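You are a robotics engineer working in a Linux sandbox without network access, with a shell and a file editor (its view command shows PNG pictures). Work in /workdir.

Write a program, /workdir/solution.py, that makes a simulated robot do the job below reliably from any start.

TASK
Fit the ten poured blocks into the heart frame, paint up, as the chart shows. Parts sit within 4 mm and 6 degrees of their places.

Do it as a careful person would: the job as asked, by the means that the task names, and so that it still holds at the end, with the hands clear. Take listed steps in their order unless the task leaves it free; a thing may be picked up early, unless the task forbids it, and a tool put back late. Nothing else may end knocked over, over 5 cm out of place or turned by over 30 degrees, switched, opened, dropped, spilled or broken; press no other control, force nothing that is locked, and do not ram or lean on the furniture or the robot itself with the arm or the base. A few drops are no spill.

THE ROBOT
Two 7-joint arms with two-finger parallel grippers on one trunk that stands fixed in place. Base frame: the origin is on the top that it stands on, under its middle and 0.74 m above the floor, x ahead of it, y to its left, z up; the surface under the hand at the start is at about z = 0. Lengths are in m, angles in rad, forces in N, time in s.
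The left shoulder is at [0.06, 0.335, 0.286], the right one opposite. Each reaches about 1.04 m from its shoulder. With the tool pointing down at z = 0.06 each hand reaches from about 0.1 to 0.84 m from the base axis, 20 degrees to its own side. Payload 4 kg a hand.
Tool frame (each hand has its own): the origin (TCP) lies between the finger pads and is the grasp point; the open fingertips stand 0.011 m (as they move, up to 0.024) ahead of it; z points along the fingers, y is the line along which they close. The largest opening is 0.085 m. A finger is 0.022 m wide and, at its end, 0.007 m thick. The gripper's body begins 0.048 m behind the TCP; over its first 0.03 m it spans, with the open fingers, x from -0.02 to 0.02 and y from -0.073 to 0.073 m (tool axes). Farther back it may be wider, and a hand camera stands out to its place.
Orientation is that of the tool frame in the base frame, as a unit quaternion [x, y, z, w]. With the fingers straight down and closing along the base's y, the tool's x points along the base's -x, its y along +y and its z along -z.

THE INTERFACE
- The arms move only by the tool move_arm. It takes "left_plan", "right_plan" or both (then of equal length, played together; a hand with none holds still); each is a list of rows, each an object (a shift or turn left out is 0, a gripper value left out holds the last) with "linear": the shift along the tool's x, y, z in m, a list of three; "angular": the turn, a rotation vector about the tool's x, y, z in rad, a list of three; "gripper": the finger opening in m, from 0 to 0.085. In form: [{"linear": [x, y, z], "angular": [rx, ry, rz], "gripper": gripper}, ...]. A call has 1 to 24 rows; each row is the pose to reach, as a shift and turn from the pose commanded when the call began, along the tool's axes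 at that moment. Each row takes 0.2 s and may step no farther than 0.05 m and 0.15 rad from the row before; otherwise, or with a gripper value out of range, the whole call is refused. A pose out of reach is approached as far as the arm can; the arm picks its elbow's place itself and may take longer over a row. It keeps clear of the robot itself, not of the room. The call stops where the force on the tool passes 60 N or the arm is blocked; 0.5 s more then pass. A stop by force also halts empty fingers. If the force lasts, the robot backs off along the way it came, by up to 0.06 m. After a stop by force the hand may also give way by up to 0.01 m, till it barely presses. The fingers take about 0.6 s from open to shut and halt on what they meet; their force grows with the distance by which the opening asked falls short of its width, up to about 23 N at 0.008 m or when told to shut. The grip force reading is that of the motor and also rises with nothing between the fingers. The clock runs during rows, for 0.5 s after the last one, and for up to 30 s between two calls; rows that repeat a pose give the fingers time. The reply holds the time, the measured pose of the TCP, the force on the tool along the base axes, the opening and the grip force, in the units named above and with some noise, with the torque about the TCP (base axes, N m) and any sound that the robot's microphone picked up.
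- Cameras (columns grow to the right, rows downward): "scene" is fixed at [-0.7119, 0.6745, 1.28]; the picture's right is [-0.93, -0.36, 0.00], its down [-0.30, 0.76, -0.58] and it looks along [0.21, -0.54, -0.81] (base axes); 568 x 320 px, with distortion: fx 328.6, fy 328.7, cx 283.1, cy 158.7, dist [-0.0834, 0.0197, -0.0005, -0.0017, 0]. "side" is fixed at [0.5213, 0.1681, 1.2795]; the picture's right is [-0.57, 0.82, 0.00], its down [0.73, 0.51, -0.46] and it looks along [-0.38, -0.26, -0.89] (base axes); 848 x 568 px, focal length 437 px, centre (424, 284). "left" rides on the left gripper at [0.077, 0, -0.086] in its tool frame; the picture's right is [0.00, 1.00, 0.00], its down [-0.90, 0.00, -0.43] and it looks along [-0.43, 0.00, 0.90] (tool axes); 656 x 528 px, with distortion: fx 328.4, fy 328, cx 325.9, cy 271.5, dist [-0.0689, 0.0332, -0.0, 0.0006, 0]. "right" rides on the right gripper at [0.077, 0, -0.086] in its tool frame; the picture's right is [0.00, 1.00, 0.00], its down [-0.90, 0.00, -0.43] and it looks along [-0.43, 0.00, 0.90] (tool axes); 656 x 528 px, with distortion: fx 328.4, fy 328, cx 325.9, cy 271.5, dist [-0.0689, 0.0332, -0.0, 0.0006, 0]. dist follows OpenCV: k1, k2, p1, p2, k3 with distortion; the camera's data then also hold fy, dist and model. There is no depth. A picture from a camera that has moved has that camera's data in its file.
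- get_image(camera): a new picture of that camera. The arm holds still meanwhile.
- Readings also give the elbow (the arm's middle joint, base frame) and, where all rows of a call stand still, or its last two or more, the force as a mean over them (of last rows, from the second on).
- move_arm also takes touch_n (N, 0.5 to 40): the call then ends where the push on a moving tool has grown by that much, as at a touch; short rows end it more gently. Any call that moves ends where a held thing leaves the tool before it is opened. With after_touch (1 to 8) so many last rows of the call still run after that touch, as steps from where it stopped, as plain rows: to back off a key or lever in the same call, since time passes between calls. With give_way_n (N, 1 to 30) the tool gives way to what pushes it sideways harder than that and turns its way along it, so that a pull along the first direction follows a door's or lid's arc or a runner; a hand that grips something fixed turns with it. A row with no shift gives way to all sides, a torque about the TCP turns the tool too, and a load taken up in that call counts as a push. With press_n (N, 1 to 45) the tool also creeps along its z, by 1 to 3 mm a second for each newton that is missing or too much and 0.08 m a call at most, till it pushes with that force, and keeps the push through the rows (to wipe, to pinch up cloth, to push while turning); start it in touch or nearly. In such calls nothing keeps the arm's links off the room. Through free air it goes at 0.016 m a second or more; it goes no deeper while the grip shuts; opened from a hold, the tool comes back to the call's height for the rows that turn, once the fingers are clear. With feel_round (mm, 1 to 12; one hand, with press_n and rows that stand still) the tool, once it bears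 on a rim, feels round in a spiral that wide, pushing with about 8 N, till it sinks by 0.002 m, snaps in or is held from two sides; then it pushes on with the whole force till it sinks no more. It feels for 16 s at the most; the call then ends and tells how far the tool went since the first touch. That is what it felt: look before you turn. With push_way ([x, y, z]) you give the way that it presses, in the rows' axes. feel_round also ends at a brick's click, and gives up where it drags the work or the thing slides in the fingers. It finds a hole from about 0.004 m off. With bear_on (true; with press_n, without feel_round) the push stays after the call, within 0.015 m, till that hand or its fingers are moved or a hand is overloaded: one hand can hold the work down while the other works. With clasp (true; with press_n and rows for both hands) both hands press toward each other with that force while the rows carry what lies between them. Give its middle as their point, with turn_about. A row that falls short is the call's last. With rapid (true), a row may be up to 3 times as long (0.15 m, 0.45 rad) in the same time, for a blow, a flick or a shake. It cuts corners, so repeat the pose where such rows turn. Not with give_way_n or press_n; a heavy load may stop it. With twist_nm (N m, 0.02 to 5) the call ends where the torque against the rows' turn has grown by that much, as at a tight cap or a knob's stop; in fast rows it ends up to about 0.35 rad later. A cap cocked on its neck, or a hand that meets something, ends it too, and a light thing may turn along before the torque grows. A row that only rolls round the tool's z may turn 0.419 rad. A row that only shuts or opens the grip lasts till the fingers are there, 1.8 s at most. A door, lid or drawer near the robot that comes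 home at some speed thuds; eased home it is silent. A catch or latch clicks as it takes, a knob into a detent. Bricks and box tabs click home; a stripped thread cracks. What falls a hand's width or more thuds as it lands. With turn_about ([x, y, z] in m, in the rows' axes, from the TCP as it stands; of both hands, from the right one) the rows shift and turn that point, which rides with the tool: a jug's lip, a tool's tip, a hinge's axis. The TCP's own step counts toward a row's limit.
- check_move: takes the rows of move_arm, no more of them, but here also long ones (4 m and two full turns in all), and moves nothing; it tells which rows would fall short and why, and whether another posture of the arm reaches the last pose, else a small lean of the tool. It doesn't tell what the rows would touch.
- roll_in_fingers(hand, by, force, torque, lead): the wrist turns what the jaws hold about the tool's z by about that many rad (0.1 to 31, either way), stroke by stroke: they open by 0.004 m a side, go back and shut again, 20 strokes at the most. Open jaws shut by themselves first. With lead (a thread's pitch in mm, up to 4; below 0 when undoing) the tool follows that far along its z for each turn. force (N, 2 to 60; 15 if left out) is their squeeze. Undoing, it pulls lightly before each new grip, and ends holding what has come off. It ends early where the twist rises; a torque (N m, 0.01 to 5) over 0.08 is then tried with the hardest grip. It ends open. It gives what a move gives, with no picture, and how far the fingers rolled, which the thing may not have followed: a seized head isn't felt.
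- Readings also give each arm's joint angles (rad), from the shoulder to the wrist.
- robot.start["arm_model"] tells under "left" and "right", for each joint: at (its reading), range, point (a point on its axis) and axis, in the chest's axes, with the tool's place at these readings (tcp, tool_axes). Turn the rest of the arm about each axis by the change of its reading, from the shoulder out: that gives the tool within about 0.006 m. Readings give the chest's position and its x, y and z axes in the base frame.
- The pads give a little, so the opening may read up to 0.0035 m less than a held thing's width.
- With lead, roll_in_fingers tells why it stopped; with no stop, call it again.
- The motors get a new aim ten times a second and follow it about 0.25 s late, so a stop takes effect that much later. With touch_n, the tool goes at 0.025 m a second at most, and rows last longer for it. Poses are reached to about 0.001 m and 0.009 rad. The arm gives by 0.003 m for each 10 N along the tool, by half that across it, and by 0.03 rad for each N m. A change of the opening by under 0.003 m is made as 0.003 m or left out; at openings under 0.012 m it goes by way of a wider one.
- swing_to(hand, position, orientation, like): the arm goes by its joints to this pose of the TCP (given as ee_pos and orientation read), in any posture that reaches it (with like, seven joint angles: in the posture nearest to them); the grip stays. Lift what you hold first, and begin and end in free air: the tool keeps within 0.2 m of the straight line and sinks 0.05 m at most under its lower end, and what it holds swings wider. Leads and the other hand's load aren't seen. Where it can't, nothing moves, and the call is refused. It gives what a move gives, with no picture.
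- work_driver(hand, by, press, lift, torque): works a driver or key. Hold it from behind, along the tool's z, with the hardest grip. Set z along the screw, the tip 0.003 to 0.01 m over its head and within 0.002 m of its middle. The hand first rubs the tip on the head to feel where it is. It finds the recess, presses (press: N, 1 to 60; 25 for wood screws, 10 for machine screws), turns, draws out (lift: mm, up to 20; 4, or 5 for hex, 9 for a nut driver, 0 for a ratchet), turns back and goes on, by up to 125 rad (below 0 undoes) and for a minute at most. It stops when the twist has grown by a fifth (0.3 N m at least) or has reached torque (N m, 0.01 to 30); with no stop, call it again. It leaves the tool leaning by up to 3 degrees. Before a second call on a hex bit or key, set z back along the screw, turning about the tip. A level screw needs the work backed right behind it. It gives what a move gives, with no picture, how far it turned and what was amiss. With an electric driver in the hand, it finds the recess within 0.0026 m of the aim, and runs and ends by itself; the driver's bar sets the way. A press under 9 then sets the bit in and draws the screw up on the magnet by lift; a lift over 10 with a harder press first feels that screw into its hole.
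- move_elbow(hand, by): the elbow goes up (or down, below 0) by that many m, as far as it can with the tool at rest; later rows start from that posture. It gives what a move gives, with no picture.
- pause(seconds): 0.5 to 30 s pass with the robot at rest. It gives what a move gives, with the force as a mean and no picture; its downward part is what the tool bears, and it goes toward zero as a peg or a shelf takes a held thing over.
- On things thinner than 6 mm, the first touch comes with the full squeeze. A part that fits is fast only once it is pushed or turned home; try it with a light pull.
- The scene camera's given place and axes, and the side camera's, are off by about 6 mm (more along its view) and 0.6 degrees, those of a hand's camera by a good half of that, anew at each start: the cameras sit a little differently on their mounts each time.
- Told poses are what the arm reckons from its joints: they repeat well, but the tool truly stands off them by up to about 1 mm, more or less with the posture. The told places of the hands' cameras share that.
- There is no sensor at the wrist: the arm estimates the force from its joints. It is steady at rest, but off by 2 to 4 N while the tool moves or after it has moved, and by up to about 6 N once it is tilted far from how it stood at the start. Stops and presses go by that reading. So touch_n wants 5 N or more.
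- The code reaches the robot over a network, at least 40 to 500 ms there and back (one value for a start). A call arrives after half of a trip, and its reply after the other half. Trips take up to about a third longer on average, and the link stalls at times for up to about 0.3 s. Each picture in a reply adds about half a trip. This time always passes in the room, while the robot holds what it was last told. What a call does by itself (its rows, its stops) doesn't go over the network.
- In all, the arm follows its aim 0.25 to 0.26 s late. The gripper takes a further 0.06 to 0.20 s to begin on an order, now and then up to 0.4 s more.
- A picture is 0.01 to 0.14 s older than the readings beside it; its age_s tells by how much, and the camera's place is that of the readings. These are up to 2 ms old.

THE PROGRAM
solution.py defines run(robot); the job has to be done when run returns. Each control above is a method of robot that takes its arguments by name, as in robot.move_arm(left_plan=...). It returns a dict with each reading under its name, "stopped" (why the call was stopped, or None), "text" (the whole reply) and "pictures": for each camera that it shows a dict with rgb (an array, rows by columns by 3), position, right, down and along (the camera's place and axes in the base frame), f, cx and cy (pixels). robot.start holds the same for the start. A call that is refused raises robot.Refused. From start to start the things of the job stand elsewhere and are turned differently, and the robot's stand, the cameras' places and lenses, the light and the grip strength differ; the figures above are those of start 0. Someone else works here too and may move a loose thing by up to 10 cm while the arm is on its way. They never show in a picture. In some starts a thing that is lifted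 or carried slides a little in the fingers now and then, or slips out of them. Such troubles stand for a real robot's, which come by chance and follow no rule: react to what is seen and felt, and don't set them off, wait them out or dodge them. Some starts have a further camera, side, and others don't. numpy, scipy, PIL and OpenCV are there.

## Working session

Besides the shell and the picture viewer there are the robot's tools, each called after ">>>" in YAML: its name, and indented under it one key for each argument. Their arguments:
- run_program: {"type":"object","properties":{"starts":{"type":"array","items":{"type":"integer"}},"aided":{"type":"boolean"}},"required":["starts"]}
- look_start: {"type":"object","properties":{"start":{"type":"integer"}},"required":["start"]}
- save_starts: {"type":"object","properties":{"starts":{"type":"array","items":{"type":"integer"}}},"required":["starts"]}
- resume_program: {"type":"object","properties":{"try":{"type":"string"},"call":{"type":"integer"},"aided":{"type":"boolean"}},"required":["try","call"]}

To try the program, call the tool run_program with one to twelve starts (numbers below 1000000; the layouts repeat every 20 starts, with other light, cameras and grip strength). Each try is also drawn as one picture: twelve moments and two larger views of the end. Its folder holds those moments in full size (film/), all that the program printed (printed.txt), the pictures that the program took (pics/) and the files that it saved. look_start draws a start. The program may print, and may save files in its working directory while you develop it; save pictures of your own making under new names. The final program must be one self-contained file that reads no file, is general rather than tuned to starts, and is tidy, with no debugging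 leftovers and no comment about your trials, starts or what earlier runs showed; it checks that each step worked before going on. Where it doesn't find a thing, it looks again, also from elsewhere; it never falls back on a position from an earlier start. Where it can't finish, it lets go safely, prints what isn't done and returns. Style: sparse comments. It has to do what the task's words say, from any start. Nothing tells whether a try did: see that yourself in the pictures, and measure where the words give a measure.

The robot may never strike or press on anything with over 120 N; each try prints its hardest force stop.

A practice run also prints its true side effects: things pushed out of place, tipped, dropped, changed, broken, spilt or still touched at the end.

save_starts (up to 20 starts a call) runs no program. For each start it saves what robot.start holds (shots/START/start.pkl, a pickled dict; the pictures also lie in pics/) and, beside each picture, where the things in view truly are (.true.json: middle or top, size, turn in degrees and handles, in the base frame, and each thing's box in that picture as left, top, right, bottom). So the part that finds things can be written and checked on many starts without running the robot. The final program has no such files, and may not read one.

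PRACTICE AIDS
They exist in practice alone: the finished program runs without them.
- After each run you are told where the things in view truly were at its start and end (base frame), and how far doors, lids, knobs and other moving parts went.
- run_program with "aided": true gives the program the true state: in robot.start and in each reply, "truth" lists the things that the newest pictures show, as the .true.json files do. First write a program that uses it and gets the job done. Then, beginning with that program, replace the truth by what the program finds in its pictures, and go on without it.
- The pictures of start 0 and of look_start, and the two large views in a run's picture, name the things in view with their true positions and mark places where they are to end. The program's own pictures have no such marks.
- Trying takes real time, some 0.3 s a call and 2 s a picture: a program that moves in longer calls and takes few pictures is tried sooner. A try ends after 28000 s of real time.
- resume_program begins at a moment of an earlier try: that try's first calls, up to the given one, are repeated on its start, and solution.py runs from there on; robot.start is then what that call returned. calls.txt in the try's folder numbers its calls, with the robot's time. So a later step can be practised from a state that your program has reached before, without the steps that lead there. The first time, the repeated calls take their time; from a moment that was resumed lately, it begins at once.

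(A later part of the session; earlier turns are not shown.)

```bash
cd /workdir; L=$(grep -n "block 9" runs/013_start16/log.txt | head -1 | cut -d: -f1); sed -n "$((L-1)),$((L+44))p" runs/013_start16/log.txt | cut -c1-200; echo ...; tail -32 runs/013_start16/log.txt | cut -c1-200
```

```text
  in frame: 0(-1.0 -0.1 0.0 0.0°) 1(1.1 0.1 0.0 0.3°) 2(-1.1 0.6 0.0 0.1°) 3(-1.0 1.1 -0.0 -0.3°) 4(-1.3 -0.3 0.0 0.4°) 5(1.4 0.6 -0.0 -0.0°) 6(1.6 0.8 0.0 0.4°) 7(1.3 -0.1 0.0 -0.5°) 8(0.2 0.6 -0.1 0
== c174 t271 block 9 lower tall block [ 195.49 -366.01   42.27]
  entry [0. 0.] room 1.10 now [  169.33  -145.91   -19.78    -0.02    10.33 -2393.36]
  plan right cost 1.37 (209.7 -349.3 49.9 | -2.273 -0.650 0.00) (288.8 -379.5 49.9 | -1.488 -0.650 0.00) True
  c176 t275 r -> (209.7 -349.3 94.9 | -2.273 -0.650 0.00) err [-0.87  0.16  1.26 -5.16 -0.44  5.6 ] F [0.8, 1.1, 0.0] w56.3 q3567 -0.2 0.4 0.9 0.0 e0.64 
  pic63 frame False (353.7 -176.4 28.8 -1.451) fit 0.00/0.00 missing [] measured [9] strangers [] low 
  c178 t278 r -> (209.5 -351.6 49.9 | -2.272 -0.650 0.00) err [-0.46 -0.04 -0.44 -0.47 -2.14 -6.78] F [0.1, 1.6, 1.6] w56.3 q3567 -0.1 0.5 0.8 -0.0 e0.61 
  c179 grip 0.0 -> 35.1
  pic64 frame False (353.7 -176.4 28.8 -1.451) fit 0.00/0.01 missing [] measured [9] strangers [] low  9:0.87/0.98 9:0.87/0.98
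  c181 t281 r -> (209.0 -351.5 120.9 | -2.272 -0.652 -0.01) err [-0.5   0.   -0.22 -0.35  1.72  1.01] F [-0.8, 1.1, 0.1] w35.1 q3567 -0.2 0.4 1.0 0.1 e0.66 
  held True [0.86, 0.99, 0.95] [  -0.03   13.92   -5.26 -647.29    9.79    6.94]
  SETDOWN risk 0.0 tilt 0.00 rest tilt 0.00 [ 290.62 -401.35   42.  ]
  c182 t284 r -> (288.8 -378.6 120.9 | -1.492 -0.647 0.00) err [ 0.1   0.25  0.47  3.87 -3.77 -0.95] F [-2.5, 2.6, -1.3] w35.1 q3567 -0.2 0.9 0.9 0.2 e0.67 
  held True [0.84, 0.84, 0.0] [  -0.12   13.96   -5.29 -646.69    7.94    3.92]
  pic65 frame False (353.7 -176.4 28.8 -1.451) fit 0.00/0.00 missing [] measured [] strangers [] low 
  c184 t287 r -> (288.6 -378.5 57.2 | -1.489 -0.647 0.00) err [-0.04  0.22 -0.59 -3.03  1.2   6.62] F [0.5, 2.1, 1.2] w35.1 q3567 -0.2 1.1 0.7 -0.1 e0.62 
   STOP stopped in row 6 (right hand): the force on the tool changed by as much as  | []
  c185 t290 r -> (288.6 -378.5 48.0 | -1.489 -0.647 0.00) err [ 0.76 -0.08  1.41 -1.17 -4.3  -3.18] F [0.7, 1.3, 2.8] w35.1 q3567 -0.1 1.2 0.7 -0.1 e0.61 FAILED
  c186 grip 56.0 -> 56.3
  c187 t292 r -> (289.6 -378.5 109.3 | -1.491 -0.651 -0.00) err [-0.35 -0.21  0.2   2.77  1.32  0.62] F [-0.5, 3.4, 0.0] w56.3 q3567 -0.2 0.9 0.9 0.2 e0.66 
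  pic66 frame False (353.7 -176.4 28.8 -1.451) fit 0.00/0.00 missing [] measured [9] strangers [] low 
  in frame: 0(-1.0 -0.1 0.0 0.0°) 1(1.1 0.1 0.0 0.3°) 2(-1.1 0.6 0.0 0.1°) 3(-1.0 1.1 -0.0 -0.3°) 4(-1.3 -0.3 0.0 0.4°) 5(1.4 0.6 -0.0 -0.0°) 6(1.6 0.8 0.0 0.4°) 7(1.3 -0.1 0.0 -0.5°) 8(0.2 0.6 -0.1 0
== c188 t292 block 9 lower tall block [ 290.79 -400.14   41.95]
  entry [0. 0.] room 1.10 now [  214.63   -55.39   -20.       2.24    -5.84 -1605.59]
  plan right cost 1.51 (290.8 -400.2 56.0 | -4.627 0.000 0.00) (320.2 -180.4 75.8 | -3.022 -0.001 0.00) True
  c191 t300 r -> (290.8 -400.2 101.0 | -4.627 0.000 0.00) err [ 0.61  0.19  0.79  1.07 -5.65 -0.24] F [0.6, 2.5, -1.1] w56.3 q3567 0.3 -0.2 0.5 -1.0 e0.69 
  pic67 frame False (353.7 -176.4 28.8 -1.451) fit 0.44/0.20 missing [] measured [9] strangers [] low 
  c193 t302 r -> (290.6 -398.7 56.0 | -4.629 0.000 0.00) err [-0.56 -0.12 -1.31 -1.07  1.59 -4.18] F [0.3, 1.8, 0.0] w56.3 q3567 0.2 -0.3 0.2 -0.8 e0.67 
  c194 grip 0.0 -> 35.1
  pic68 frame False (353.7 -176.4 28.8 -1.451) fit 0.00/0.06 missing [] measured [9] strangers [] low 
  c196 t306 r -> (290.0 -398.7 126.7 | -4.630 0.002 -0.00) err [-0.3  -0.4   0.76  0.    0.    0.  ] F [2.2, 0.7, -2.3] w35.1 q3567 0.4 -0.1 0.6 -1.1 e0.70 
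  held True [0.99, 1.0, 0.98] [ 0.08 -0.08  1.51 -8.62 -2.46 -8.  ]
  entry [0. 0.] room 1.10 now [  213.05   -56.02   -19.6     -3.36     8.2  -1616.8 ]
  c197 t310 r -> (320.1 -180.3 126.4 | -3.014 0.009 0.00) err [ 0.24  0.64 -0.72  0.08 -2.77  2.38] F [-0.3, 0.6, -1.3] w35.1 q3567 -0.1 0.1 0.6 -0.5 e0.69 
  held True [0.98] [ 0.08 -0.1   1.5  -9.63 -1.59 -7.44]
  pic69 frame True (353.5 -176.5 29.0 -1.452) fit 0.99/0.33 missing [] measured [0, 1, 2, 3, 4, 5, 6, 7, 8] strangers [] low 
  entry [0.   0.25] room 1.23 now [-0.68  0.43 50.89 -3.11 -3.65  1.61]
  c199 t312 r -> (320.1 -180.5 121.8 | -3.015 0.010 0.00) err [-0.63 -0.35 -0.08 -0.35 -5.77  2.25] F [-0.1, 1.0, -0.7] w35.1 q3567 -0.1 0.1 0.6 -0.5 e0.69 
  held True [0.98] [  0.07  -0.11   1.49 -10.35  -0.76  -7.46]
  pic70 frame True (353.4 -176.5 28.9 -1.452) fit 0.99/0.33 missing [] measured [0, 1, 2, 3, 4, 5, 6, 7, 8] strangers [] low 
  entry [0. 0.] room 1.10 now [ 0.37 -0.48 47.02 -4.92 -2.67 -0.08]
  c201 t316 r -> (319.8 -180.4 75.7 | -3.015 0.010 0.00) err [ 0.71  0.24 -0.38 -0.09  0.01 -5.36] F [-2.0, 2.3, -1.0] w35.1 q3567 -0.1 0.1 0.4 -0.5 e0.67 
  held True [0.98] [  0.08  -0.11   1.48 -10.93  -0.03  -7.34]
  pic71 frame False (353.4 -176.5 28.9 -1.452) fit 0.97/0.27 missing [] measured [] strangers [] low 
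  c203 t319 r -> (320.5 -180.2 126.6 | -3.016 0.010 -0.01) err [-0.5   0.    0.76 -0.    2.    0.13] F [-1.8, 0.6, -3.8] w35.1 q3567 -0.1 0.1 0.6 -0.5 e0.69 
  entry [0. 0.] room 1.10 now [-0.22  0.73  0.61  0.93  5.72  0.09]
...
  c439 grip 0.0 -> 35.1
  pic152 frame False (352.6 -175.9 29.1 -1.453) fit 0.82/0.13 missing [] measured [9] strangers [] low 
  c441 t650 r -> (366.0 -375.6 128.3 | -3.034 0.004 -0.00) err [-0.1  -0.3   0.55  0.    0.    0.  ] F [-0.7, 1.4, -5.6] w35.1 q3567 -0.1 0.0 0.6 0.2 e0.69 
  held True [0.0, 0.99, 0.0] [  0.12  -0.32   0.43 -11.82   1.68   6.97]
  entry [0.   0.25] room 1.28 now [199.95  23.41 -19.84  -7.46   3.29  -3.03]
  c442 t653 r -> (319.4 -179.8 128.0 | -3.031 0.012 0.00) err [-1.35 -0.34 -0.95  7.04 -1.72 -1.41] F [0.7, 0.7, -1.0] w35.1 q3567 -0.2 0.1 0.6 -0.5 e0.69 
  held True [0.98] [  0.11  -0.33   0.44 -13.41   2.69   7.05]
  pic153 frame True (353.4 -176.3 28.7 -1.450) fit 1.00/0.33 missing [] measured [0, 1, 2, 3, 4, 5, 6, 7, 8] strangers [] low 
  entry [0.  0.5] room 1.31 now [-0.37 -2.12 51.45 -1.24  4.45  4.84]
  c444 t654 r -> (320.5 -180.2 122.0 | -3.028 0.013 0.00) err [ 1.2   0.07  0.56 -1.18  0.45  2.78] F [-0.5, 0.9, -1.4] w35.1 q3567 -0.2 0.1 0.6 -0.5 e0.69 
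  held True [0.98] [  0.11  -0.35   0.42 -14.52   3.66   6.6 ]
  pic154 frame True (353.2 -176.5 28.9 -1.452) fit 0.98/0.33 missing [] measured [0, 1, 2, 3, 4, 5, 6, 7, 8] strangers [] low 
  entry [0.  0.5] room 1.45 now [ 0.11  1.91 46.83  1.06  1.73  0.36]
  c446 t656 r -> (320.2 -180.2 122.5 | -3.030 0.015 0.00) err [-0.41  0.05 -0.04  0.35 -0.66  2.78] F [0.4, 1.5, -1.8] w35.1 q3567 -0.2 0.1 0.6 -0.5 e0.69 
  held True [0.98] [  0.11  -0.36   0.4  -15.28   4.58   6.26]
  pic155 frame True (353.4 -176.3 28.6 -1.452) fit 1.00/0.33 missing [] measured [0, 1, 2, 3, 4, 5, 6, 7, 8] strangers [] low 
  entry [0.  0.5] room 1.43 now [ 0.08 -0.2  46.96 -0.15  2.44 -0.89]
  c448 t660 r -> (320.4 -180.1 76.5 | -3.029 0.015 0.00) err [-0.42  0.52  0.16 -0.96  2.91 -2.99] F [0.1, 4.2, 0.6] w35.1 q3567 -0.1 0.2 0.4 -0.6 e0.67 
  held True [0.98] [  0.11  -0.37   0.39 -15.9    5.39   5.78]
  pic156 frame True (356.0 -176.3 28.9 -1.451) fit 0.99/0.27 missing [] measured [0, 1, 2, 3, 4, 5, 6, 7, 8] strangers [] low 
  seat [ 0.38 -0.5 ] now [-0.94 -2.51  0.87  4.34  8.31 -1.54]
  c450 t662 r -> (322.2 -180.6 75.3 | -3.028 0.016 0.00) err [ 0.12 -0.58  0.97 -3.69 -1.71 -3.23] F [-0.8, 3.6, 2.6] w35.1 q3567 -0.1 0.2 0.4 -0.6 e0.67 
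  c451 grip 56.0 -> 56.3
  c452 t665 r -> (322.1 -181.4 135.2 | -3.032 0.014 -0.00) err [ 0.18  0.49  0.4  -0.    2.    0.11] F [0.8, 0.3, -1.4] w56.3 q3567 -0.2 0.1 0.6 -0.5 e0.69 
  pic157 frame True (353.7 -176.5 28.7 -1.452) fit 0.99/0.39 missing [] measured [0, 1, 2, 3, 4, 5, 6, 7, 8, 9] strangers [] low 
  in frame: 0(-1.1 -0.1 0.0 0.2°) 1(0.9 0.3 0.1 0.6°) 2(-1.3 0.7 0.0 0.2°) 3(-1.2 1.2 -0.0 -0.2°) 4(-1.4 -0.2 0.0 0.3°) 5(1.1 0.6 0.0 0.3°) 6(1.4 0.9 0.0 0.4°) 7(1.6 -0.0 0.0 -0.1°) 8(-0.7 0.8 -0.0 -0
  c454 t667 r -> (353.7 -176.5 170.0 | -3.070 0.000 0.00) err [-0.08 -0.15 -0.6   8.76 -2.16  3.92] F [-3.3, 1.0, -2.7] w56.3 q3567 -0.2 0.1 0.8 -0.5 e0.69 
  pic158 frame True (353.3 -176.3 28.9 -1.451) fit 0.92/0.53 missing [] measured [0, 1, 2, 3, 4, 5, 6, 7, 8, 9] strangers [] low 
  in frame: 0(-1.0 0.1 0.0 0.1°) 1(0.9 0.3 0.1 0.5°) 2(-1.3 0.7 -0.0 0.2°) 3(-1.2 1.3 -0.0 -0.3°) 4(-1.4 -0.1 0.0 0.4°) 5(1.1 0.6 -0.0 0.2°) 6(1.4 0.9 0.0 0.4°) 7(1.6 -0.0 0.0 -0.1°) 8(-0.7 0.8 -0.1 -
  c456 t669 l -> (241.0 559.4 360.7 | 5.259 0.002 -0.00) err [-1.3  0.2 -0.3  0.   0.   0. ] F [-0.1, 0.4, -0.7] w56.0 q3567 0.7 0.1 1.5 -1.3 e0.71 
  c457 t670 r -> (353.6 -176.6 300.0 | -3.062 -0.002 0.00) err [-0.1  -0.3   0.5  -1.99  2.    0.08] F [1.5, 1.4, -1.6] w56.3 q3567 -0.2 0.0 1.3 -0.4 e0.71 
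All ten blocks are in their places.
```

```bash
cd /workdir; sed -n 84,290p dev/p2_vision.py
```

```text
def fit_edges(view, prior, sigma, points, normals, mask, reaches, contrast):
    """Fits a flat outline to the first edges met from its pale side, to which the normals point."""
    T, spread = prior, sigma
    pixel = view.pixel_size(T)
    ahead = normals[:, ::-1] * [1, -1]
    for reach in reaches:
        reach = max(reach, 2 * pixel)
        s = np.arange(reach + 2 * pixel, -reach - 2 * pixel, -pixel / 2)
        lines = points[:, None] + normals[:, None] * s[:, None]
        profile = sum(view.sample(view.project(apply(T, lines + ahead[:, None] * k * pixel))) for k in (-1.5, 0, 1.5))
        profile = cv2.GaussianBlur(profile, (7, 1), 1.0)
        rate = norm(np.gradient(profile, axis=1), axis=2) * 2 / (norm(profile[:, :3].mean(1), axis=1)[:, None] + 30)
        peaks = (rate[:, 3:-3] > contrast) & (rate[:, 3:-3] >= rate[:, 2:-4]) & (rate[:, 3:-3] > rate[:, 4:-2])
        k, n = peaks.argmax(1) + 3, np.arange(len(points))
        before, top, after = rate[n, k - 1], rate[n, k], rate[n, k + 1]
        offset = s[k] - pixel / 4 * (before - after) / np.minimum(before - 2 * top + after, -1e-9)
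        seen = view.sample(view.project(apply(T, lines[:, [0, len(s) // 2 - 2]])), mask).min(1) > 0
        found = seen & peaks.any(1)
        if found.sum() < 20:
            return Fit(prior, 0.0, seen.mean(), sigma)
        J = np.einsum("ni,nij->nj", normals[found], plane_motion(view, T, points[found]))
        misfit = offset[found]
        for scale in (reach / 2, reach / 4, reach / 6):
            weight = 1 / (1 + (misfit / max(scale, pixel / 3)) ** 2) ** 2 / pixel ** 2
            T, step, spread = step_toward(T, prior, sigma, J, misfit, weight)
            misfit = misfit - J @ step
    return Fit(T, (np.abs(misfit) < 0.8 * pixel).sum() / seen.sum(), seen.mean(), spread)


def soften(image, mask, sigma):
    """Gaussian blur within a mask."""
    blurred = cv2.GaussianBlur(np.dstack([image * mask[..., None], mask]), (0, 0), sigma, borderType=cv2.BORDER_CONSTANT)
    return blurred[..., :-1] / (blurred[..., -1:] + 1e-6)


def fit_paint(view, block, prior, sigma, mask, start=None):
    """Fits a block's top to the picture by its paint; the score is their band-passed correlation."""
    T, score, seen, spread = prior if start is None else start, 0.0, 0.0, sigma
    pixel = view.pixel_size(T)
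    stages = [(0, 2.0, 6), (0, 1.0, 4)] + [(1, 1.2, 5)] * int(pixel < 0.8 * MM)
    for level, smooth, rounds in stages:
        cell, points = Block.CELLS[level], block.grids[level]
        inner = block.depths[level] > 1.2 * MM + pixel
        for _ in range(rounds):
            pixels = view.project(apply(T, points))
            rgb = view.sample(pixels)
            used = inner & (view.sample(pixels, mask) > 0) & (rgb.min(2) < 245)
            seen = used.sum() / inner.sum()
            if seen < 0.25 or apply(inv(T), view.pose[:3, 3])[2] < 0.02:
                return Fit(prior, 0.0, seen, sigma)
            m = used.astype(np.float32)
            wanted = soften(block.paint[level], m, np.hypot(smooth, pixel / cell))
            got = soften(rgb, m, np.hypot(smooth, 0.5 * MM / cell))
            both = np.dstack([wanted, got])
            wanted, got = np.split(both - soften(both, m, 4 * smooth), 2, 2)
            sums = soften(np.dstack([(wanted * wanted).sum(2), (got * got).sum(2)]), m, 5 * MM / cell)
            mean = sums[used].mean(0) + 1e-3
            gain = np.sqrt((sums[..., 1] + 0.2 * mean[1]) / (sums[..., 0] + 0.2 * mean[0]))
            got = got / gain[..., None]
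            score = (wanted * got)[used].sum() / (norm(wanted[used]) * norm(got[used]) + 1e-6)
            slope = np.stack(np.gradient(wanted, cell, axis=(1, 0)), -1)[used]
            misfit = (wanted - got)[used]
            energy = soften(((wanted - got) ** 2).sum(2, keepdims=True), m, 2 * smooth)[used][:, 0]
            noise = np.sqrt(energy.mean()) + 0.5
            weight = np.repeat(1 / (1 + energy / (2 * noise) ** 2), 3) / (noise * 6 * smooth) ** 2
            J = (slope @ plane_motion(view, T, points[used])).reshape(-1, 6)
            T, step, spread = step_toward(T, prior, sigma, J, misfit.ravel(), weight)
            if np.abs(step * [1, 1, 1, 0.04, 0.04, 0.04]).max() < 0.06 * cell * smooth:
                break
        if score < 0.4:
            break
    return Fit(T, float(score), seen, spread)


class PaintSearch:
    """Finds blocks round a spot by trying each one's paint at all turns and shifts."""
    CELL, HALF, SHIFT, TURNS = 2 * MM, 29, 12, 48

    def __init__(self, blocks):
        span = np.arange(-self.HALF, self.HALF + 1) * self.CELL
        self.yaws = np.arange(self.TURNS) * 2 * np.pi / self.TURNS
        self.masks, self.paints = {}, {}
        for block in blocks:
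            cells = np.array([apply(pose(yaw=-yaw), grid(span, span))[..., :2] for yaw in self.yaws])
            cells = ((cells - block.grids[0][0, 0]) / Block.CELLS[0]).astype(np.float32).reshape(self.TURNS, -1, 2)
            inner = (block.depths[0] > 1.5 * MM).astype(np.float32)
            mask = (cv2.remap(inner, cells, None, cv2.INTER_LINEAR) > 0.9).astype(np.float32)
            paint = cv2.remap(soften(block.paint[0], inner, 2.0), cells, None, cv2.INTER_LINEAR) * mask[..., None]
            paint -= mask[..., None] * paint.sum(1, keepdims=True) / mask.sum(1)[:, None, None]
            paint = np.moveaxis(paint, 2, 1).reshape(self.TURNS, -1)
            self.masks[block], self.paints[block] = mask, paint / norm(paint, axis=1, keepdims=True)

    def guesses(self, view, spot, blocks, count=2):
        """The best (score, block, pose) of each block whose top is level with the spot."""
        span = np.arange(-2 * (self.HALF + self.SHIFT), 2 * (self.HALF + self.SHIFT) + 2) * self.CELL / 2
        patch = view.sample(view.project(apply(pose(spot), grid(span, span))))
        patch = cv2.GaussianBlur(patch, (0, 0), 1.6)[::2, ::2]
        side, shifts = 2 * self.HALF + 1, 2 * self.SHIFT + 1
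        windows = sliding_window_view(patch, (side, side), (0, 1)).reshape(shifts ** 2, 3, -1)
        squares = (windows ** 2).sum(1)
        found = []
        for block in blocks:
            mask = self.masks[block]
            sums = (windows.reshape(-1, side ** 2) @ mask.T).reshape(shifts ** 2, 3, -1)
            energy = squares @ mask.T - (sums ** 2).sum(1) / mask.sum(1) + 100 * mask.sum(1)
            match = windows.reshape(shifts ** 2, -1) @ self.paints[block].T / np.sqrt(energy)
            for _ in range(count):
                at, turn = np.unravel_index(match.argmax(), match.shape)
                shift = (np.array([at % shifts, at // shifts]) - self.SHIFT) * self.CELL
                found.append((match[at, turn], block, pose(spot + np.r_[shift, 0], self.yaws[turn])))
                match[:, np.abs(wrap(self.yaws - self.yaws[turn])) < 0.5] = -1
        return found


def frame_edges():
    heart, outward = along(OPENING, 4 * MM, 4 * MM)
    border, inward = along(FRAME_OUTLINE, 4 * MM, 12 * MM)
    return np.vstack([heart, border]), np.vstack([outward, -inward])


def fit_frame(view, prior, mask, loose, rough=False):
    """Fits the frame's top; loose scales the leeway in height and tilt, rough searches farther."""
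    sigma = np.array([0.01, 0.01, 0.7 * MM * loose, 0.003 * loose, 0.003 * loose, 0.1])
    reaches = np.array([12, 9, 6, 3, 1.5, 1] if rough else [5, 2.5, 1, 0.8]) * MM
    return fit_edges(view, levelled(prior, FRAME_TOP), sigma, *frame_edges(), mask, reaches, 0.03)


def search_frame(view, free, solids, loose):
    """Looks for a pale, colourless plate with a coloured heart in it, and with these solids on it."""
    cell = 4 * MM
    xs, ys = np.arange(-0.05, 0.75, cell), np.arange(-0.7, 0.7, cell)
    pixels = view.project(apply(pose((0, 0, FRAME_TOP)), grid(xs, ys)))
    rgb = view.sample(pixels, cv2.GaussianBlur(view.rgb, (0, 0), 1.0))
    seen = view.sample(pixels, free) > 0
    if seen.sum() < 2000:
        return None
    warmth = (rgb[..., 0] - rgb[..., 2]) / (rgb.sum(2) + 20)
    table = np.median(warmth[seen])
    pale = (np.clip((table - warmth) / 0.04, -1, 1) * seen * (rgb.sum(2) > 120)).astype(np.float32)
    span = np.arange(-38, 39) * cell
    heart, plate = outside(OPENING, grid(span, span)) < 0, outside(FRAME_OUTLINE, grid(span, span))
    shape = np.where(heart, -1.0, np.where(plate < 0, 1.0, -0.7 * (plate < 0.02))).astype(np.float32)
    guesses = []
    for degrees in range(0, 360, 4):
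        turned = cv2.warpAffine(shape, cv2.getRotationMatrix2D((38, 38), -degrees, 1), shape.shape)
        _, best, _, (i, j) = cv2.minMaxLoc(cv2.matchTemplate(pale, turned, cv2.TM_CCORR))
        guesses.append((best, pose((xs[i + 38], ys[j + 38], FRAME_TOP), np.radians(degrees))))
    guesses.sort(key=lambda guess: -guess[0])
    fits = [fit_frame(view, T, view.hide(free, [apply(T, solid) for solid in solids]), loose, True)
            for _, T in guesses[:6]]
    best = max(fits, key=lambda fit: fit.score)
    return best if best.score > 0.7 and best.seen > 0.35 else None


def chart_pose(x, y, yaw):
    return pose((x, y, CHART_HEART_Z), yaw - np.pi / 2, 0, CHART_SLOPE)


def search_chart(view):
    """Looks for a large red heart on a leaning card that faces the robot."""
    red = cv2.GaussianBlur(view.redness(), (0, 0), 2) - 0.3
    red[view.free == 0] = 0
    cells = grid(*[np.arange(-0.12, 0.121, 0.012)] * 2).reshape(-1, 2)
    distance = outside(heart_outline(WALL_GAP), cells)
    near = (distance > -0.03) & (distance < 0.02)
    cells, sign = cells[near] * CHART_SCALE, np.where(distance[near] < 0, 1.0, -1.5)

    def best_of(xs, ys, yaws):
        places = at_z(grid(xs, ys).reshape(-1, 2), 0)
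        scores = np.array([view.sample(view.project(places[:, None] + apply(chart_pose(0, 0, yaw), cells)), red) @ sign
                           for yaw in yaws])
        turn, at = np.unravel_index(scores.argmax(), scores.shape)
        return places[at, 0], places[at, 1], yaws[turn], scores.max()

    x, y, yaw, _ = best_of(np.arange(0.3, 0.9, 0.012), np.arange(-0.55, 0.55, 0.012), np.linspace(-0.2, 0.2, 3))
    fine = np.linspace(-1, 1, 21)
    x, y, yaw, score = best_of(x + 0.02 * fine, y + 0.02 * fine, yaw + 0.15 * fine)
    return score / np.abs(sign).sum(), chart_pose(x, y, yaw)


def fit_chart(view, prior, blocks):
    """Fits first the drawn heart's outline, then all its cuts."""
    sigma = np.array([0.02, 0.02, 0.02, 0.1, 0.1, 0.1])
    points, normals = along(heart_outline(WALL_GAP + CHART_LINE), 2 * MM, 3 * MM)
    rough = fit_edges(view, prior, sigma, points * CHART_SCALE, normals, view.free,
                      np.array([12, 9, 6, 3, 1.5]) * MM, 0.08)
    drawn = [(b.home[:2, 3], *along(b.outline, 2 * MM, 3 * MM)) for b in blocks]
    points = np.vstack([(home + p - n * CHART_LINE) * CHART_SCALE for home, p, n in drawn])
    normals = np.vstack([n for _, _, n in drawn])
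    return rough._replace(pose=fit_edges(view, rough.pose, sigma, points, normals, view.free, [0.8 * MM] * 2, 0.08).pose)


def read_paint(view, chart, blocks):
    for block in blocks:
        block.paint = [view.sample(view.project(apply(chart, (points + block.home[:2, 3]) * CHART_SCALE)))
                       for points in block.grids]
```

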